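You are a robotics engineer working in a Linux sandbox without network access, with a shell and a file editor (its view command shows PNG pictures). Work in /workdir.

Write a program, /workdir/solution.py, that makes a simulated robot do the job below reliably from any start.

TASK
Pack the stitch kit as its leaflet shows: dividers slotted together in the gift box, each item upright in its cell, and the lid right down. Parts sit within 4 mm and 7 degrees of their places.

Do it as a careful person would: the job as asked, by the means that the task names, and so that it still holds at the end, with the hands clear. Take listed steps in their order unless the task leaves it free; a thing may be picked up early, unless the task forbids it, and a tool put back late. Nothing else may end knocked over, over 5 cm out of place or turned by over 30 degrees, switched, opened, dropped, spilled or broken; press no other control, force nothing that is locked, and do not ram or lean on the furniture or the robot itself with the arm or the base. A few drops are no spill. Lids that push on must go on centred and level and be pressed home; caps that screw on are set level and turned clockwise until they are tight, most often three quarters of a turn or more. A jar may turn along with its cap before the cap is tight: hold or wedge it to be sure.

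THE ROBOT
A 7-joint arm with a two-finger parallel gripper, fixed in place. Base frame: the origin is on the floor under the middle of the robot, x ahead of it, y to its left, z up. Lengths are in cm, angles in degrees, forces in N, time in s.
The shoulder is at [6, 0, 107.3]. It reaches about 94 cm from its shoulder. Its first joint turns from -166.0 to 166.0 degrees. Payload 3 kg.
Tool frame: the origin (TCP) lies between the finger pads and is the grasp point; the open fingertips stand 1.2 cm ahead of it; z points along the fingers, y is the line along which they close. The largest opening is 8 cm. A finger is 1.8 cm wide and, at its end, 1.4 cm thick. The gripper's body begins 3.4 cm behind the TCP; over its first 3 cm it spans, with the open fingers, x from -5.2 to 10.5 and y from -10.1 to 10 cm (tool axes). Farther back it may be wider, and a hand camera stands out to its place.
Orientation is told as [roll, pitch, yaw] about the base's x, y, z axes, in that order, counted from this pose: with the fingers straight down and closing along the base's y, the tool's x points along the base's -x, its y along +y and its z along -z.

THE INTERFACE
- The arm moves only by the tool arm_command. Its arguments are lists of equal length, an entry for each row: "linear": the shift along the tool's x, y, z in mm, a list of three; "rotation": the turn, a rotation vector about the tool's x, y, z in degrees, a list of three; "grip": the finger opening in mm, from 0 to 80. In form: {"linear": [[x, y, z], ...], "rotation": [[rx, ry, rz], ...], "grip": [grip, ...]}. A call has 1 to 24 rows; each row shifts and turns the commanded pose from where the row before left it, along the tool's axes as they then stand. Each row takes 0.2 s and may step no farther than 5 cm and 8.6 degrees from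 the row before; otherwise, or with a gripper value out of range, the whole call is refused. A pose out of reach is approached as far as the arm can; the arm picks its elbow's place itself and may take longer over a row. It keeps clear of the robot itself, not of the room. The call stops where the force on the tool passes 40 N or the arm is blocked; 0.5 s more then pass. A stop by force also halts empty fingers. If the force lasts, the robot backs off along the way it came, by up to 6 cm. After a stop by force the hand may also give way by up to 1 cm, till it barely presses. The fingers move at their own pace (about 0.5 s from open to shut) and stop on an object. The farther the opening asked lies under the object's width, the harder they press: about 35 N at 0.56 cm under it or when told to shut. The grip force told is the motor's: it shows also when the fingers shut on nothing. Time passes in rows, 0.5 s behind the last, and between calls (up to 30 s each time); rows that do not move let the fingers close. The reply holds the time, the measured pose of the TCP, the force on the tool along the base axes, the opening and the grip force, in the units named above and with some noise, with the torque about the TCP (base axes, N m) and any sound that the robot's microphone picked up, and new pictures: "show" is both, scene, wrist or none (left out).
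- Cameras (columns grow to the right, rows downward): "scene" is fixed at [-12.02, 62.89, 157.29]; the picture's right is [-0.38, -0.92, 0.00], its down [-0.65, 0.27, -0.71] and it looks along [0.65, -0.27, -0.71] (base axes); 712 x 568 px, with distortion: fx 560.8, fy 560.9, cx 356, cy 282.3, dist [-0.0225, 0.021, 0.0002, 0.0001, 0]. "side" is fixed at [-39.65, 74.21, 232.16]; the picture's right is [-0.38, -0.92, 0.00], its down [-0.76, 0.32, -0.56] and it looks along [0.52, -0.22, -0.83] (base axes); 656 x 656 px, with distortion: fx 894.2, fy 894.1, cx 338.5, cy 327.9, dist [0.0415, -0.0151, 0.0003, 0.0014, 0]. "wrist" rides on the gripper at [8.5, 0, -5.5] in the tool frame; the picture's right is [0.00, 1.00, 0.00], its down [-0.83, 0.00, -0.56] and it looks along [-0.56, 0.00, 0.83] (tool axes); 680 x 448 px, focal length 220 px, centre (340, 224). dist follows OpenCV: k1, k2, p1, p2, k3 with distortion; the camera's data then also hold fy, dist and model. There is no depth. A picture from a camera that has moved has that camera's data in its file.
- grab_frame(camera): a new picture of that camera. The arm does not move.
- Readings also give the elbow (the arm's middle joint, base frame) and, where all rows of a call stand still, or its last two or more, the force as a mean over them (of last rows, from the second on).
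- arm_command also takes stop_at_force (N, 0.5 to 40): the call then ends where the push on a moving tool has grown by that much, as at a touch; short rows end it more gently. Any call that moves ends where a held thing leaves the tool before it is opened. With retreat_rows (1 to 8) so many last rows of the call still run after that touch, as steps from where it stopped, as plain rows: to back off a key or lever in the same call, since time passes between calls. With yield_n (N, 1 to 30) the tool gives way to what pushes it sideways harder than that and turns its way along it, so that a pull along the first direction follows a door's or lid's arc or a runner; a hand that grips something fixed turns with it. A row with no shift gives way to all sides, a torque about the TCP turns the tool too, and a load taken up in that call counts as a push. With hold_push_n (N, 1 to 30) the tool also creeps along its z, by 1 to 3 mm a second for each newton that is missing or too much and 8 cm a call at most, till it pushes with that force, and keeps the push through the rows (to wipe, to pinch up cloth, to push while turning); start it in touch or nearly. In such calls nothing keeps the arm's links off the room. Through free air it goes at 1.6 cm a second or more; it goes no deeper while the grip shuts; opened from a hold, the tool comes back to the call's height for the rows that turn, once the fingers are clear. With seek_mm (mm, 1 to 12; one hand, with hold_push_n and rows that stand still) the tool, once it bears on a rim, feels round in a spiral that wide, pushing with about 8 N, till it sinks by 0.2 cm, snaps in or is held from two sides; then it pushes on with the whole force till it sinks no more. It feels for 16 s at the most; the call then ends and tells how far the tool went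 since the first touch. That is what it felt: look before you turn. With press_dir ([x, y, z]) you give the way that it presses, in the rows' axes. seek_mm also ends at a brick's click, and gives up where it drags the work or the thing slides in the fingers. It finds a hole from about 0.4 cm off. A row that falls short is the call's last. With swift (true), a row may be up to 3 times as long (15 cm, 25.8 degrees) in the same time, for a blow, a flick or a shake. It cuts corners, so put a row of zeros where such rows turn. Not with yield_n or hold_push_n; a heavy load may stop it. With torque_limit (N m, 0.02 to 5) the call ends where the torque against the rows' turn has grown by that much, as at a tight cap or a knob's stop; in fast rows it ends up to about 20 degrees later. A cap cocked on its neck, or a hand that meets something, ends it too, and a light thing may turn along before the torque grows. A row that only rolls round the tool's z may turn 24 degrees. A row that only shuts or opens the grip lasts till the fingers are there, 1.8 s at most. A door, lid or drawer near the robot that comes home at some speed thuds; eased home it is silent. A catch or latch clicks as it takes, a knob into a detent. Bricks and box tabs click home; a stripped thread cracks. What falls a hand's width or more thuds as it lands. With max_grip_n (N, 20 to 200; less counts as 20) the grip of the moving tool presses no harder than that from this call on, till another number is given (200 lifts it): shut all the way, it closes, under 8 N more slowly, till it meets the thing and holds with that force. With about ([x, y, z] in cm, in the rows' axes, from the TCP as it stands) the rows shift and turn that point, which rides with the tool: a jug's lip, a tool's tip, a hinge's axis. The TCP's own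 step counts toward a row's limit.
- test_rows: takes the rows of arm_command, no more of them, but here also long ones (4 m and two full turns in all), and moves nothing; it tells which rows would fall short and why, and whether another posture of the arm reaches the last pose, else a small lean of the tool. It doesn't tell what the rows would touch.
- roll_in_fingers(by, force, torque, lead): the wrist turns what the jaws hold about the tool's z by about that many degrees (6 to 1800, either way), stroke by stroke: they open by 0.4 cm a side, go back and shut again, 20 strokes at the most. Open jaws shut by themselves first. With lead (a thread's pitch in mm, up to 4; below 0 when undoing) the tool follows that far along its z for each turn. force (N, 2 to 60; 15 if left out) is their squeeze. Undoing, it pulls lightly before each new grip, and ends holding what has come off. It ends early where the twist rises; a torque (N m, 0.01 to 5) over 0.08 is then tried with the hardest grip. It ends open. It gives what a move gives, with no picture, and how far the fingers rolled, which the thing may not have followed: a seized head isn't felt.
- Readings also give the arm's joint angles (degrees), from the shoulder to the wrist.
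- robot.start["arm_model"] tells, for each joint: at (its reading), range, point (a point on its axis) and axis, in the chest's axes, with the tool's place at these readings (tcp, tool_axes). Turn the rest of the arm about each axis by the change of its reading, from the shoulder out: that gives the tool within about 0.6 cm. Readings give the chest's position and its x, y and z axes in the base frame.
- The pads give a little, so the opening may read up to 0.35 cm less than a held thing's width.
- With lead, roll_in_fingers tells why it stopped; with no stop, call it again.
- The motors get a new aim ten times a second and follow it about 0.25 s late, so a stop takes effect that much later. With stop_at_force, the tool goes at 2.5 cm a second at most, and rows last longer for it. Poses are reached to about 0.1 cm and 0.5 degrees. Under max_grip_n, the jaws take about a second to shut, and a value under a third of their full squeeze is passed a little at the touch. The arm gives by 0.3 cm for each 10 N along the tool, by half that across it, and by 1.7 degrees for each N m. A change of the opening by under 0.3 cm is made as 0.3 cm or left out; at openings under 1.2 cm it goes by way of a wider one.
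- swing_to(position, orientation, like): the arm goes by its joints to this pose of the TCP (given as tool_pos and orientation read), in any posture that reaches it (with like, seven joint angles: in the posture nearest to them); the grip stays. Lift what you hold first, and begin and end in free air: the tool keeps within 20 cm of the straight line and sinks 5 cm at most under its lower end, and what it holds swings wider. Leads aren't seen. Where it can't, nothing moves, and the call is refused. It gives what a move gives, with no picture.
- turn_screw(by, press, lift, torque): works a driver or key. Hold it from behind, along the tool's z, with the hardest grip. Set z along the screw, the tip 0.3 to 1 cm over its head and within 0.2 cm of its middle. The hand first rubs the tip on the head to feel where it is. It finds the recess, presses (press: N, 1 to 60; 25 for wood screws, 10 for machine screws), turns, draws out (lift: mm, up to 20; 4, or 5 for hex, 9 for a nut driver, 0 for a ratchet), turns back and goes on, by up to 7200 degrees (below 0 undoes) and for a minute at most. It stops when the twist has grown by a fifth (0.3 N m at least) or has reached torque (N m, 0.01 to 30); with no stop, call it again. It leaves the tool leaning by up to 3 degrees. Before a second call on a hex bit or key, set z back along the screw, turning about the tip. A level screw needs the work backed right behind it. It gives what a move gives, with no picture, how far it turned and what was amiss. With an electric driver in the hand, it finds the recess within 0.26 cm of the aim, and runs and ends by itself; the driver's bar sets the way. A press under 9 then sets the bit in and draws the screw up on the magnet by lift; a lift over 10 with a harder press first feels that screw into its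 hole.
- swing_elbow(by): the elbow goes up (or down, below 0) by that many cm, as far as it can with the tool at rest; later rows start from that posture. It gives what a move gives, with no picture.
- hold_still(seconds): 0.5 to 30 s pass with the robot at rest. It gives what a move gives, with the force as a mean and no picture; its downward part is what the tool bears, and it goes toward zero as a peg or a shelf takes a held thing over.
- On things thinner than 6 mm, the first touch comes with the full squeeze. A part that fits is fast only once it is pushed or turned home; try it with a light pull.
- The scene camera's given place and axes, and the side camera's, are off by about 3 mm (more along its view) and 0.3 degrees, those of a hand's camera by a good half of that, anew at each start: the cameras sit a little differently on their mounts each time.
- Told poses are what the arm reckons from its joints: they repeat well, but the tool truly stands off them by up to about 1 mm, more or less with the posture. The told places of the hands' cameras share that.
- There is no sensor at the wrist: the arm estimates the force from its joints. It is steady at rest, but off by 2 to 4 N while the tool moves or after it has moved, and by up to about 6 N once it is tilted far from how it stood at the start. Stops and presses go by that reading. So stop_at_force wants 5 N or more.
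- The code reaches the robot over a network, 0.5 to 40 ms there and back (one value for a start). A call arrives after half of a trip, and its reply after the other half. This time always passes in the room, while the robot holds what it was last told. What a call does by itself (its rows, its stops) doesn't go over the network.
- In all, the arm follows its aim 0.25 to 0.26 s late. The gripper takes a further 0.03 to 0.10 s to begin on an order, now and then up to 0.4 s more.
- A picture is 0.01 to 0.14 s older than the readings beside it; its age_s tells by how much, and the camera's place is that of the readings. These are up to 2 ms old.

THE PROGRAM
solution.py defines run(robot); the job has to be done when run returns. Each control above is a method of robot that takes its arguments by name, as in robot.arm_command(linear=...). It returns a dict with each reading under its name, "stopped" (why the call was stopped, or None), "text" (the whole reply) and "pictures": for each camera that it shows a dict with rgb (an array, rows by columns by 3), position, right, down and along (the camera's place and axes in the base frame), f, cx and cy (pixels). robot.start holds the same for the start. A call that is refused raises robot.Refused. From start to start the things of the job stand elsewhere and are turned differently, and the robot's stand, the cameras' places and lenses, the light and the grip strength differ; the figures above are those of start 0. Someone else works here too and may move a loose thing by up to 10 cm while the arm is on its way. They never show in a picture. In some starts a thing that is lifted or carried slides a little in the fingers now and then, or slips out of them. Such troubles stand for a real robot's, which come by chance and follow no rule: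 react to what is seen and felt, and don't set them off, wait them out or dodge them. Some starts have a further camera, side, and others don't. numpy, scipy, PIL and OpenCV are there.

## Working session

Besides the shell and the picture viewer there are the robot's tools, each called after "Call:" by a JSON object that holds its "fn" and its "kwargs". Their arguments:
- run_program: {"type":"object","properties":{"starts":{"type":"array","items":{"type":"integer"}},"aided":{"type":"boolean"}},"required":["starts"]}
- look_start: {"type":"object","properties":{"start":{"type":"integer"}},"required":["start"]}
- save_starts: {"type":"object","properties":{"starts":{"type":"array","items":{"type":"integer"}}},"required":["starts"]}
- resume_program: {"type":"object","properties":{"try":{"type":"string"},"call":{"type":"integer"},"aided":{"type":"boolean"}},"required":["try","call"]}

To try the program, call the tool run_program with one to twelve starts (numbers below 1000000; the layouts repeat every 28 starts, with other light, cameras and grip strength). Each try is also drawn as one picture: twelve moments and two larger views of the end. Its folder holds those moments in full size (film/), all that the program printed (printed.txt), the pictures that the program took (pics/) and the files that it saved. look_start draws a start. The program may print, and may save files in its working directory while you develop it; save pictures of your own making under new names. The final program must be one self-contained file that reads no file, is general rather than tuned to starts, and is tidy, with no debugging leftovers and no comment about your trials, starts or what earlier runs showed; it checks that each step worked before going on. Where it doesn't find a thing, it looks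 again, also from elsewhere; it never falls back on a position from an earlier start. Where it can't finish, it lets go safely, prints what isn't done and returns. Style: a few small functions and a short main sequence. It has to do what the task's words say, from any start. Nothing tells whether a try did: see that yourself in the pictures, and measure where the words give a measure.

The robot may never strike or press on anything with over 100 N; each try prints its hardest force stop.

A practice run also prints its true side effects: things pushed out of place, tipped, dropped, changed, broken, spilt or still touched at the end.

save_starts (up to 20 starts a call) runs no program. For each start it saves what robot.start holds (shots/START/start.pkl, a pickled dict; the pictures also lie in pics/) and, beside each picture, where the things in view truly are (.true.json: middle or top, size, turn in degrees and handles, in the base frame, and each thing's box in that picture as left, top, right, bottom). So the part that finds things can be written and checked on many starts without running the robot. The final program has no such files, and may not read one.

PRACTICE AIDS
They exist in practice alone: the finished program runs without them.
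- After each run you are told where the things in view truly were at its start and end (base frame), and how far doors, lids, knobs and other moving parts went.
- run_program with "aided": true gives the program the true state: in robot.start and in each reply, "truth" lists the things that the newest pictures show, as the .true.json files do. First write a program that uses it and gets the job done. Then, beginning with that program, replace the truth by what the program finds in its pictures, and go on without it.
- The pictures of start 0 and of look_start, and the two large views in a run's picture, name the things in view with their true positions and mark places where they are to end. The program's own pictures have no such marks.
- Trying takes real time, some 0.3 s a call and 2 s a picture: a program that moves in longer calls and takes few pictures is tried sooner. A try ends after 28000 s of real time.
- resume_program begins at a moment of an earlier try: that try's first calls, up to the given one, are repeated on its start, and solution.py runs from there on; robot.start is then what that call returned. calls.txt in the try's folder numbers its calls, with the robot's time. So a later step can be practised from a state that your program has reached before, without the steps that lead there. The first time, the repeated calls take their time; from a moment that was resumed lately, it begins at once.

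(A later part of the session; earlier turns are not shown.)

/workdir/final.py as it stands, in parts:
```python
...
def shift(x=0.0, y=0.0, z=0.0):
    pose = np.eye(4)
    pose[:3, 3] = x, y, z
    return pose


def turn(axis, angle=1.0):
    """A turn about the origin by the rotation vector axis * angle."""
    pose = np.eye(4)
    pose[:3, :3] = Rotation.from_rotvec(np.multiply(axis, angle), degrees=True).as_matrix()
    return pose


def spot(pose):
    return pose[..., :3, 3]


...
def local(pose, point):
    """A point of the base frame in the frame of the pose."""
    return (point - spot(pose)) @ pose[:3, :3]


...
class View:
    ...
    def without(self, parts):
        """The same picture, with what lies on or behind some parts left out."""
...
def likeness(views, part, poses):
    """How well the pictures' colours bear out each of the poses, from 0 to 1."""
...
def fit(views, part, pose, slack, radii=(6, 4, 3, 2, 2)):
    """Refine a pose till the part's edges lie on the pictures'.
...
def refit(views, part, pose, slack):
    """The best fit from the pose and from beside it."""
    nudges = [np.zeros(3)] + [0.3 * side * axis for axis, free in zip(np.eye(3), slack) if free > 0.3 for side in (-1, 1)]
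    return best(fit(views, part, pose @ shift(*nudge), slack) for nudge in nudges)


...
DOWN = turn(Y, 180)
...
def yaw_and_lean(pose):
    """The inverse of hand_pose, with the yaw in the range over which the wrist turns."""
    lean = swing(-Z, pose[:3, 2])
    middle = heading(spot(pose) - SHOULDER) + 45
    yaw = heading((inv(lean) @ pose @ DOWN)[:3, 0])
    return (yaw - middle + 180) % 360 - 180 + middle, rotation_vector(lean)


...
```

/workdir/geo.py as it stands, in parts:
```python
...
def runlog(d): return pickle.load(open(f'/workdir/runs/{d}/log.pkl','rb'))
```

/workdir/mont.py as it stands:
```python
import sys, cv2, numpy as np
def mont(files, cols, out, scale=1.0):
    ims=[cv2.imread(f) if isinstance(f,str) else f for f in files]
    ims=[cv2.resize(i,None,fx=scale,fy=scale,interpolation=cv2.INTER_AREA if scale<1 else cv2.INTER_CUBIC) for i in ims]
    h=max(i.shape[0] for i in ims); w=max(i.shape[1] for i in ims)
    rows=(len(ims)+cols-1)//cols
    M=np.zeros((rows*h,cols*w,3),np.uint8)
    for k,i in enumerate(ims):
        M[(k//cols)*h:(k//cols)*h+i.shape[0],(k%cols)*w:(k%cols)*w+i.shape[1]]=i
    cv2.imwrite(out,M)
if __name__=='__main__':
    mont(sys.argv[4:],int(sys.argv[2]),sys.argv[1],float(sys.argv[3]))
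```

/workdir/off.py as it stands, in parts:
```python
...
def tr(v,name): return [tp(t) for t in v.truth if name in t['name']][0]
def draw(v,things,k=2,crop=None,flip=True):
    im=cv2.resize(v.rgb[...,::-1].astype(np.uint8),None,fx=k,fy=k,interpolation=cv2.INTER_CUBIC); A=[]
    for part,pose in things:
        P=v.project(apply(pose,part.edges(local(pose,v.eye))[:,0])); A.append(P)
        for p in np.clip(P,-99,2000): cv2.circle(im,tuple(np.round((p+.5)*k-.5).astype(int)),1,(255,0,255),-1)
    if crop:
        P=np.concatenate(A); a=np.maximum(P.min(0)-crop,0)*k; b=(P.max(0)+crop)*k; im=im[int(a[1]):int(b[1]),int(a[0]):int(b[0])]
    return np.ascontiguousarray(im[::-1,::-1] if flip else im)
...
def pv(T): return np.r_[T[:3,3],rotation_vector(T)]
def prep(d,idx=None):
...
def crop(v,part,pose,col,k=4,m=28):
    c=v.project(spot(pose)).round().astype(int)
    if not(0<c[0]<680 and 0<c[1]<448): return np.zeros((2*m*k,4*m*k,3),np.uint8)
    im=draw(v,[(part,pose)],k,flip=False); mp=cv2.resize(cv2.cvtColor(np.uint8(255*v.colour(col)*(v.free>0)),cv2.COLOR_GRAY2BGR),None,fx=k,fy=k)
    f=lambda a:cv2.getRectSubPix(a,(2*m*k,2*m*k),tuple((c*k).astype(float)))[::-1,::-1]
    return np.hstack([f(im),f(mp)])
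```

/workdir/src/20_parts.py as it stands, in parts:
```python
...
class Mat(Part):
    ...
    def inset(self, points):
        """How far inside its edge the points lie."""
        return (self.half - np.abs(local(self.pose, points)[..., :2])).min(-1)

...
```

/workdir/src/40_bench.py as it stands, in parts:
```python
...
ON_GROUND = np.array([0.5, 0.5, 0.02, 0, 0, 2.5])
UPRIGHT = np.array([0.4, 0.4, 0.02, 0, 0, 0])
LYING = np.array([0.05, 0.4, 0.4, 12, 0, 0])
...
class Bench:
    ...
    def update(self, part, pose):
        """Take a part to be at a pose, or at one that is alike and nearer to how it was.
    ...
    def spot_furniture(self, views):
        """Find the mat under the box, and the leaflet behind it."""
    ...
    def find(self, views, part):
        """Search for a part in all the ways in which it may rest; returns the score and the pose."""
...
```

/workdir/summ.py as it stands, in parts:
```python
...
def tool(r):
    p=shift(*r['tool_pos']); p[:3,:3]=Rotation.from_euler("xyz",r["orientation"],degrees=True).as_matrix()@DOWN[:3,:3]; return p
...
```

View /workdir/v/a.png

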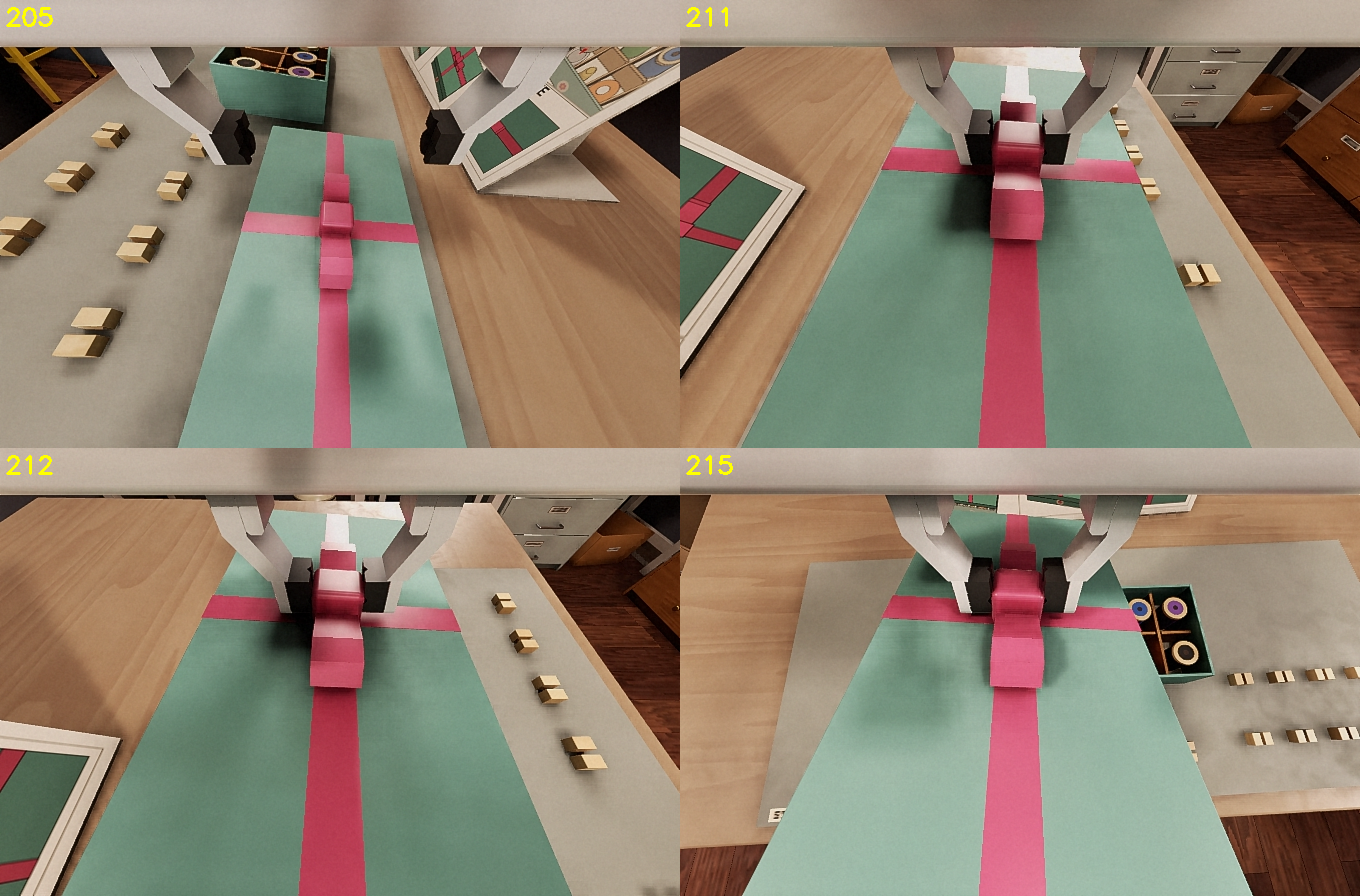

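```bash
cd /workdir && export OMP_NUM_THREADS=1 OPENBLAS_NUM_THREADS=1 && grep -A8 'lid plan' runs/011_start{2,3,5}/notes.txt | grep -E 'take|held|closed|follow lid' | cut -c1-220; cat > t12.py <<'E'
from off import *
import re
ims=[]
def nums(s): return [float(x) for x in re.findall(r'-?\d+\.\d*',s)]
for d,c in (('011_start2',211),('011_start3',218),('011_start5',238)):
    V,T,views,b=prep(d); v=V[c]
    tk=nums([q for q in open(f'runs/{d}/notes.txt') if 'take lid' in q][0]); g=shift(*tk[1:4])@turn(tk[4:7])@DOWN
    p=v.tool@inv(g); s,q=fit([v],b.lid,p,(.3,.3,.3,3,4,3),(12,9,6,4,3,2,2)); print(s,likeness([v],b.lid,q[None]),pv(inv(p)@q))
    ims+=[draw(v,[(b.lid,p)],1),draw(v,[(b.lid,q)],1)]
mont(ims,2,'v/a.png')
E
python3 t12.py
```

```text
runs/011_start2/notes.txt-[205] follow lid 0.82 [ 0.02  0.1  -0.05  0.   -0.    0.19]
runs/011_start2/notes.txt-[207] take lid 0.16 [ 0.    0.    1.45  0.   -0.    0.  ] [  83.14   24.78   78.25 -159.87   64.86   -4.54]
runs/011_start2/notes.txt-[208] closed 2.25
runs/011_start2/notes.txt-[211] held lid 0.11 [-0.12  0.   -0.14  0.   -1.25 -0.  ] 0.20 [-0.02  0.03 -0.3   0.03 -4.35  0.21] SLID
runs/011_start2/notes.txt-[212] held lid 0.22 [-0.03  0.    0.01 -0.    0.88  0.  ] 0.21 [ 0.51 -0.01  0.21  0.01 -1.72 -0.01] 
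runs/011_start3/notes.txt-[212] follow lid 0.70 [ 0.13  0.   -0.01  0.    0.    0.11]
runs/011_start3/notes.txt-[214] take lid -0.06 [ 0.    0.    1.45  0.   -0.    0.  ] [ 76.25  31.86  78.15 166.31 -68.87  -0.  ]
runs/011_start3/notes.txt-[215] closed 2.15
runs/011_start3/notes.txt-[218] held lid 0.59 [ 0.05  0.    0.08  0.01  0.17 -0.01] 0.58 [0.05 0.02 0.08 0.   0.19 0.07] 
runs/011_start3/notes.txt-[219] held lid 0.57 [ 0.05  0.    0.08  0.01  0.17 -0.01] 0.57 [ 0.06  0.02  0.08 -0.    0.18  0.08] 
runs/011_start5/notes.txt-[232] follow lid 0.59 [-0.    0.08 -0.03  0.    0.    0.25]
runs/011_start5/notes.txt-[234] take lid -0.01 [ 0.    0.    1.45  0.   -0.    0.  ] [  79.84   28.33   78.3  -162.99   67.17   -2.35]
runs/011_start5/notes.txt-[235] closed 2.20
runs/011_start5/notes.txt-[238] held lid 0.29 [ 0.02  0.   -0.11  0.   -0.33  0.  ] 0.30 [-0.26  0.05  0.14  0.11 -1.87  0.08] 
runs/011_start5/notes.txt-[239] held lid 0.31 [ 0.04  0.   -0.13  0.   -0.16 -0.  ] 0.32 [ 0.11  0.05  0.13  0.07 -2.45  0.02] 
0.5978311436962206 [0.77] [ 0.05  0.09 -0.24  4.39 -0.23  0.1 ]
0.5911828382204761 [0.78] [ 0.07  0.    0.11  0.1  -0.04 -0.  ]
0.6047680824061126 [0.76] [ 0.01  0.03  0.05  2.12 -0.03  0.17]
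```

View /workdir/v/a.png

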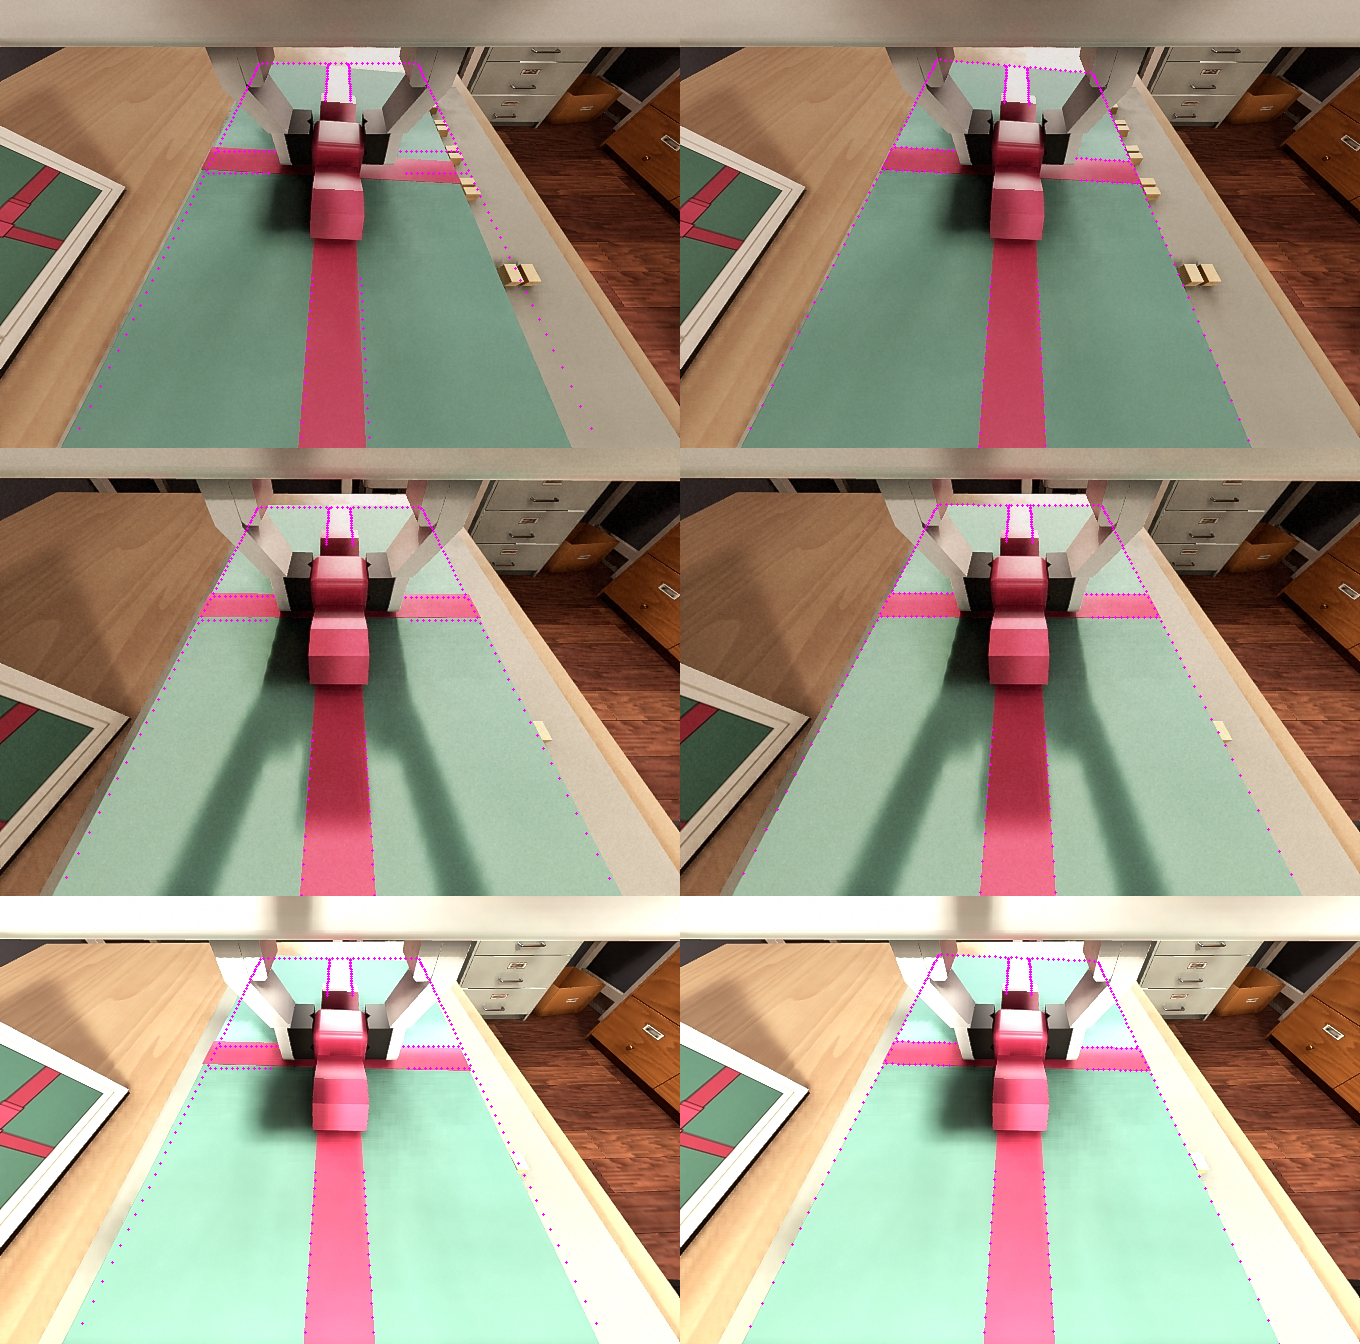

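```bash
cd /workdir && export OMP_NUM_THREADS=1 OPENBLAS_NUM_THREADS=1 && sed -n '/plan red spool/,$p' runs/011_start4/notes.txt | cut -c1-200 | head -12; cat > t12.py <<'E'
from off import *
V,T,views,b=prep('011_start4'); print(list(V)[-24:])
b.spot_furniture(views); it=b.items[4]
s,p=b.find(views,it); b.update(it,p); print(s,pv(it.pose), T[6], b.mat.inset(spot(p)), local(b.leaflet.pose,spot(p)))
v=V[120]; print(pv(v.tool), yaw_and_lean(v.tool))
s,q=refit([v],it,it.pose,LYING); print(s,likeness([v],it,q[None]))
mont([draw(v,[(it,q)],1),cv2.resize(crop(v,it,q,'red',6,45),None,fx=.62,fy=.62),draw(views[1],[(it,q)],1),draw(views[0],[(it,q)],1)],2,'v/a.png')
E
python3 t12.py
```

```text
[118] plan red spool 76.01
[120] follow red spool 0.20 [ 0.02  0.09 -0.17 -0.16 -0.    0.  ]
[120]    then 0.22 [ 0.02  0.09 -0.17 -0.16 -0.    0.  ]
[127] follow gift box 0.81 [ 0.04  0.    0.02 -0.   -0.    0.01]
[127]    then 0.89 [ 0.04  0.    0.02 -0.   -0.    0.01]
[127] found red spool 0.67 [-27.64  18.49  -4.25] 90.00
[127] plan red spool 76.27
[129] follow red spool 0.20 [ 0.01  0.1  -0.17 -0.72 -0.   -0.  ]
[129]    then 0.22 [   0.15   -0.57   -0.91 -119.01   -0.     -0.  ]
[136] follow gift box 0.81 [ 0.01 -0.    0.   -0.   -0.    0.01]
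[136]    then 0.89 [ 0.01 -0.    0.   -0.   -0.    0.01]
[136] found red spool 0.67 [-27.64  18.52  -4.27] 90.00
[86, 91, 96, 97, 102, 107, 108, 113, 118, 120, 122, 123, 124, 125, 126, 127, 129, 131, 132, 133, 134, 135, 136, 138]Traceback (most recent call last):
  File "/workdir/t12.py", line 3, in <module>
    b.spot_furniture(views); it=b.items[4]
    ~~~~~~~~~~~~~~~~^^^^^^^
  File "/workdir/solution.py", line 653, in spot_furniture
    note("mat", score)
    ~~~~^^^^^^^^^^^^^^
  File "/workdir/solution.py", line 1371, in note
    _notes.append(f"[{len(_L.log)-1}] "+" ".join(np.array2string(x,precision=2,suppress_small=True) if isinstance(x,np.ndarray) else f"{x:.2f}" if isinstance(x,(float,np.floating)) else str(x) for x in a))
                          ^^
NameError: name '_L' is not defined
```

View /workdir/v/a.png

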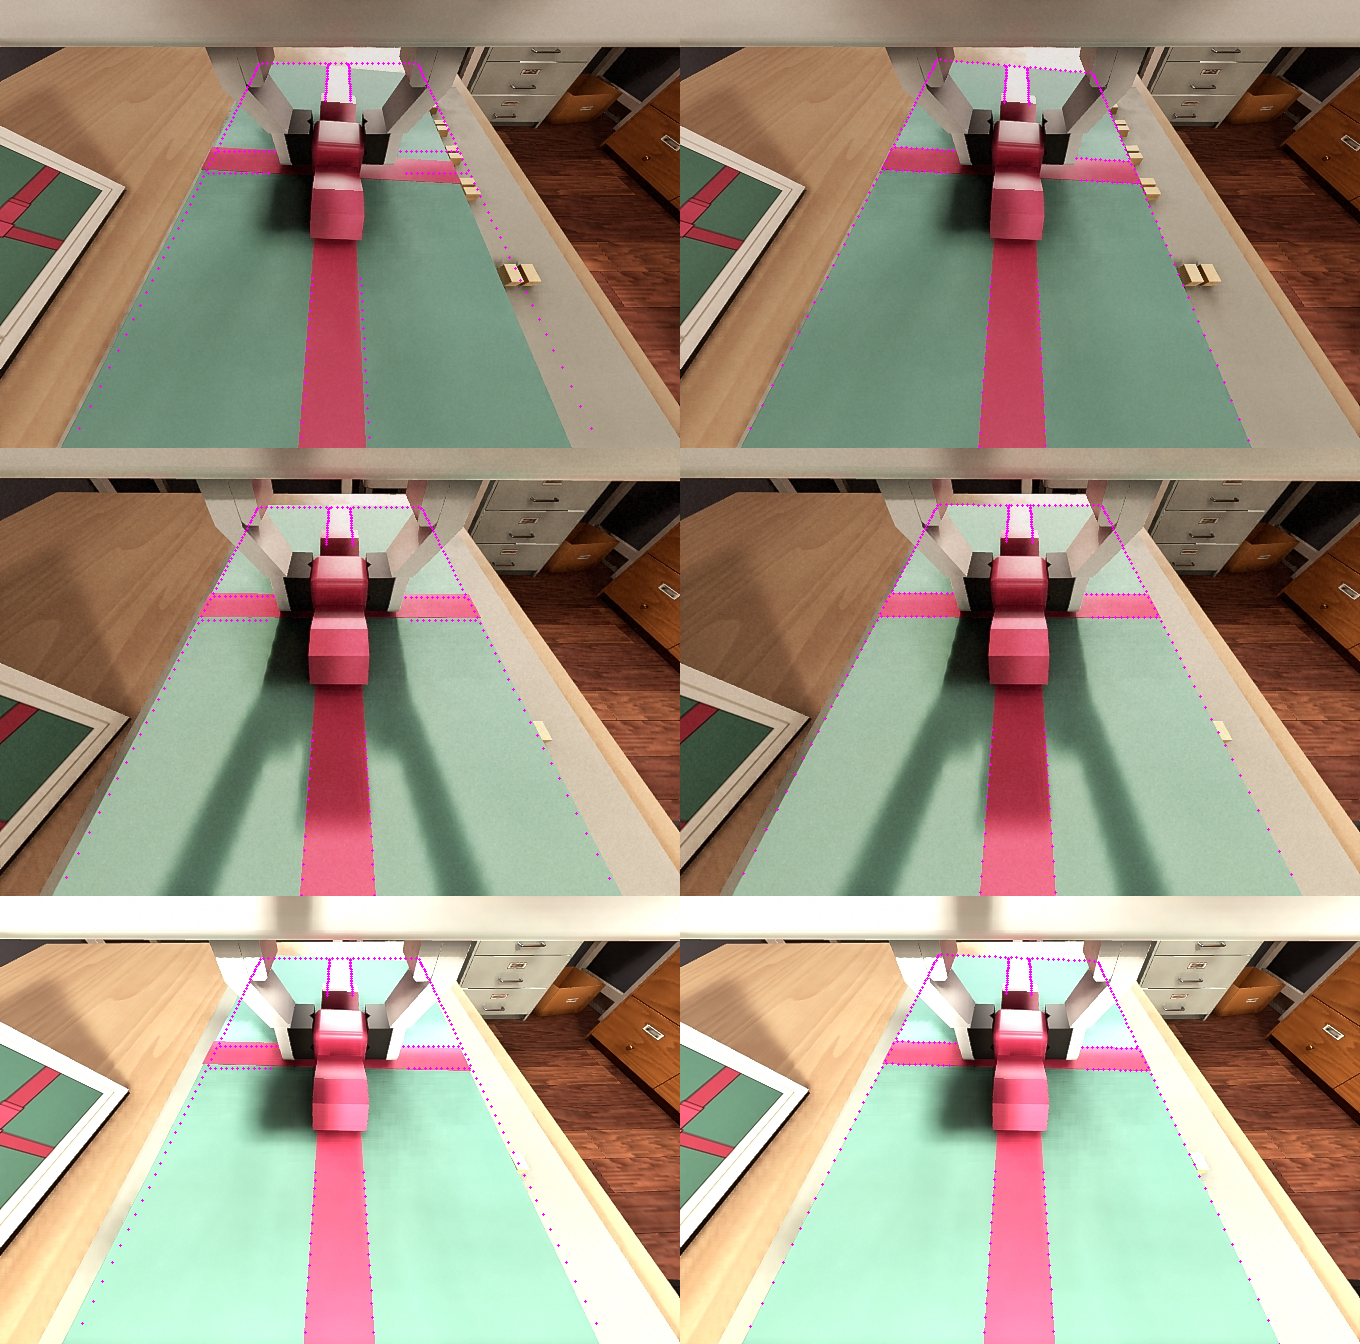

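```bash
cd /workdir && export OMP_NUM_THREADS=1 OPENBLAS_NUM_THREADS=1 && echo "S.note=lambda *a:None" >> off.py && python3 t12.py
```

```text
[86, 91, 96, 97, 102, 107, 108, 113, 118, 120, 122, 123, 124, 125, 126, 127, 129, 131, 132, 133, 134, 135, 136, 138]
0.6770022230845408 [ 57.08  60.2   75.26 -36.95  84.39  36.95] {'name': 'red thread spool', 'centre': [56.9, 60.3, 75.4], 'size': [2.8, 2.8, 3.8], 'yaw': -43.0, 'tilt': 90, 'foot_top_z': [73.7, 77.0]} -2.93737681888571 [-29.53  -0.99   1.56]
[  57.22   60.2    81.38 -162.71  -70.65   -9.15] (np.float64(226.9429747650823), array([ 4.54, -4.47,  0.  ]))
0.2014696855028352 [0.23]
```

View /workdir/v/a.png

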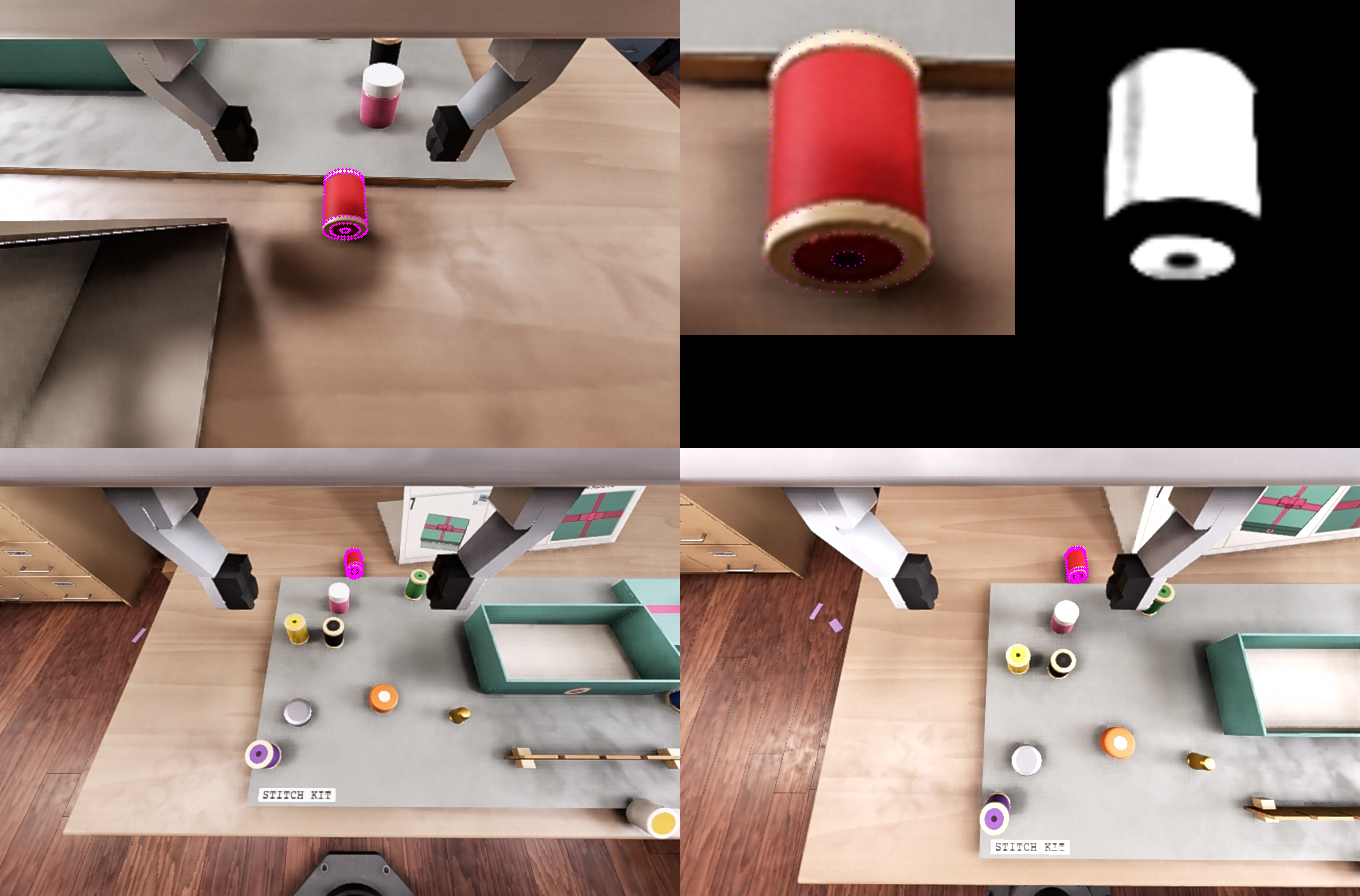

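```bash
cd /workdir && cat > tb.py <<'E'
import geo,sys,numpy as np,glob,os
d=os.path.basename(glob.glob(f'runs/{sys.argv[1]}*')[0]); L=geo.runlog(d); last={}
a,b=(int(sys.argv[3]),int(sys.argv[4])) if len(sys.argv)>3 else (0,999)
for i,(n,k,r) in enumerate(L):
    for j,x in enumerate(r.get('truth') or []):
        if sys.argv[2] in x['name'] and a<=i<=b:
            s=(x['centre'],x['yaw'],x['tilt'])
            if s not in last.get('all',[]): print(i,x['name'],*s,'tool',r.get('tool_pos'),r.get('gripper_width'),r.get('ft_force')); last.setdefault('all',[]).append(s)
E
python3 tb.py 011_start5 box; sed -n '/^\[1[0-9]\]/,/^\[3[6-9]\]/p' runs/011_start5/notes.txt | cut -c1-170 | grep -v STOP| tail -n +8 | head -40; python3 tb.py 011_start5 red 120 140
```

```text
0 teal gift box [56.2, 42.1, 77.2] -45.0 0 tool [39.87, 35.85, 117.31] 8.0 [0.0, 0.0, 0.0]
18 teal gift box [56.1, 42.2, 77.2] -45.0 0 tool [56.08, 42.3, 80.42] 0.25 [1.6, 0.5, 0.8]
43 teal gift box [55.9, 42.2, 77.2] -46.0 0 tool [59.45, 42.61, 81.77] 0.25 [0.3, 0.5, -0.9]
44 teal gift box [55.8, 42.1, 77.2] -46.0 0 tool [59.28, 42.52, 81.56] 0.25 [2.3, 2.5, 1.2]
70 teal gift box [55.8, 42.0, 77.2] -46.0 0 tool [62.26, 39.27, 81.69] 0.25 [-1.0, 2.9, 0.1]
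71 teal gift box [55.7, 42.0, 77.2] -47.0 0 tool [62.09, 39.25, 81.42] 0.25 [0.8, 2.0, 0.5]
[19] slot 0.22 [ 0.03  0.   -0.02 -0.2   0.1   0.11]
[22] follow gift box 0.66 [ 0.01  0.06 -0.03 -0.    0.    0.36]
[22]    then 0.73 [ 0.01  0.06 -0.03 -0.    0.    0.36]
[22] inspect long divider 0.42 [-0.02 -0.06 -0.04  0.1  -0.07 -0.34]
[23] follow short divider 0.61 [-0.   -0.02 -0.   -0.    0.    0.26]
[25] take short divider 0.04 [ 2.6  0.   1.3  0.  -0.   0. ] [ 75.17  14.19  77.76 -69.28 166.14  -0.  ]
[26] closed 0.25
[28] follow gift box 0.83 [-0.01  0.01 -0.01  0.    0.   -0.06]
[28]    then 0.91 [-0.01  0.01 -0.01  0.    0.   -0.06]
[30] follow gift box 0.74 [ 0.02 -0.02  0.01  0.    0.    0.12]
[30]    then 0.82 [ 0.02 -0.02  0.01  0.    0.    0.12]
[32] slot 0.18 [-0.   -0.03  0.02 -0.2  -0.1   0.23]
[35] follow gift box 0.58 [-0.01  0.05 -0.02 -0.    0.   -0.19]
[35]    then 0.64 [-0.01  0.05 -0.02 -0.    0.   -0.19]
[35] inspect short divider 0.57 [ 0.15  0.01  0.31 -0.52 -0.3  -0.02]
[36] follow short divider 0.58 [-0.16  0.03 -0.   -0.   -0.    0.33]
120 red thread spool [22.1, 62.1, 76.8] -28.0 0 tool [22.07, 62.1, 85.44] 7.94 [2.8, 1.9, 0.2]
124 red thread spool [22.0, 62.1, 80.2] -28.0 0 tool [22.05, 61.99, 82.79] 2.64 [0.2, 2.3, -0.6]
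125 red thread spool [51.8, 50.0, 82.7] -58.0 0 tool [51.7, 49.94, 85.27] 2.64 [2.6, 2.1, 0.1]
126 red thread spool [52.0, 50.1, 82.8] -58.0 0 tool [51.85, 50.06, 85.39] 2.64 [2.0, 2.5, 0.5]
127 red thread spool [51.8, 50.3, 78.6] -58.0 0 tool [51.74, 50.19, 81.13] 2.64 [3.0, 2.9, 0.4]
128 red thread spool [51.8, 50.3, 77.2] -58.0 0 tool [51.75, 50.18, 81.12] 3.14 [3.0, 2.9, 0.6]
134 red thread spool [51.8, 50.2, 77.2] -58.0 0 tool [51.87, 49.93, 80.37] 0.0 [0.7, 5.5, 6.7]
140 red thread spool [51.9, 50.1, 77.2] -58.0 0 tool [52.12, 50.11, 80.37] 0.0 [0.5, 4.8, 6.5]
```

```bash
cd /workdir && export OMP_NUM_THREADS=1 OPENBLAS_NUM_THREADS=1 && sed -n '/^\[12[5-9]\]/,/^\[143\]/p' runs/011_start5/notes.txt | cut -c1-170 | grep -v -e STOP -e then; cat > t12.py <<'E'
from off import *
V,T,views,b=prep('011_start5'); ims=[]
for c,it in ((130,b.items[4]),(214,b.items[9])):
    v=V[c]; tb=tr(v,'box')@shift(z=2.3); tb=shift(*spot(tb))@turn(Z,-46.6)
    s,q=refit([v],b.box,tb,ON_GROUND); print(s,pv(inv(tb)@q)); ti=shift(*spot(tr(v,it.name.split()[0])))
    b.box.pose=q
    s,r=refit([v.without([b.box])],it,ti,UPRIGHT); print(s,spot(r-ti),local(q@it.seat,spot(r)),local(tb@it.seat,spot(ti)))
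    ims+=[draw(v,[(b.box,q),(it,r)],2)[60:700,100:1300]]
mont(ims,1,'v/a.png')
E
python3 t12.py
```

```text
[125] held red spool 0.53 [ 0.02 -0.   -0.05  0.   -0.06  0.  ] 0.50 [ 0.17  0.06 -0.11  0.25 -2.31  0.25] 
[125] follow gift box 0.66 [-0.05  0.06  0.    0.   -0.   -0.18]
[127] drop red spool 0.06 [-0.1   0.04  1.46  0.21  0.36 60.31]
[130] follow gift box 0.39 [ 0.37 -0.15 -0.   -0.   -0.    1.17]
[130] inspect red spool 0.71 [-0.41  0.36 -0.    0.    0.    0.  ]
[134] nudged [ 0.03 -0.54  0.  ] [0.7, 5.5, 6.7] [51.87, 49.93, 80.37]
[136] follow gift box 0.58 [-0.02  0.11 -0.   -0.    0.   -1.21]
[136] inspect red spool 0.78 [-0.41  0.04  0.    0.    0.    0.  ]
[140] nudged [ 0.25 -0.32 -0.  ] [0.5, 4.8, 6.5] [52.12, 50.11, 80.37]
[142] follow gift box 0.63 [-0.33  0.01  0.   -0.   -0.   -0.01]
[142] inspect red spool 0.79 [ 0.07  0.02  0.    0.   -0.   -0.  ]
[142] plan pin tin 0.00
[143] follow pin tin 0.59 [-0.02  0.01 -0.01  0.    0.    0.  ]
0.40418463208940864 [ 0.37 -0.03 -0.   -0.   -0.    1.06]
0.7616650511783962 [ 0.03 -0.01  0.01] [-0.4   0.33  0.01] [-0.11  0.12  0.  ]
0.6299150339175724 [-0.17  0.24 -0.05 -0.    0.    0.26]
0.38953879111088335 [0.11 0.03 0.  ] [ 0.31 -0.3   0.06] [ 0.11 -0.12  0.  ]
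```

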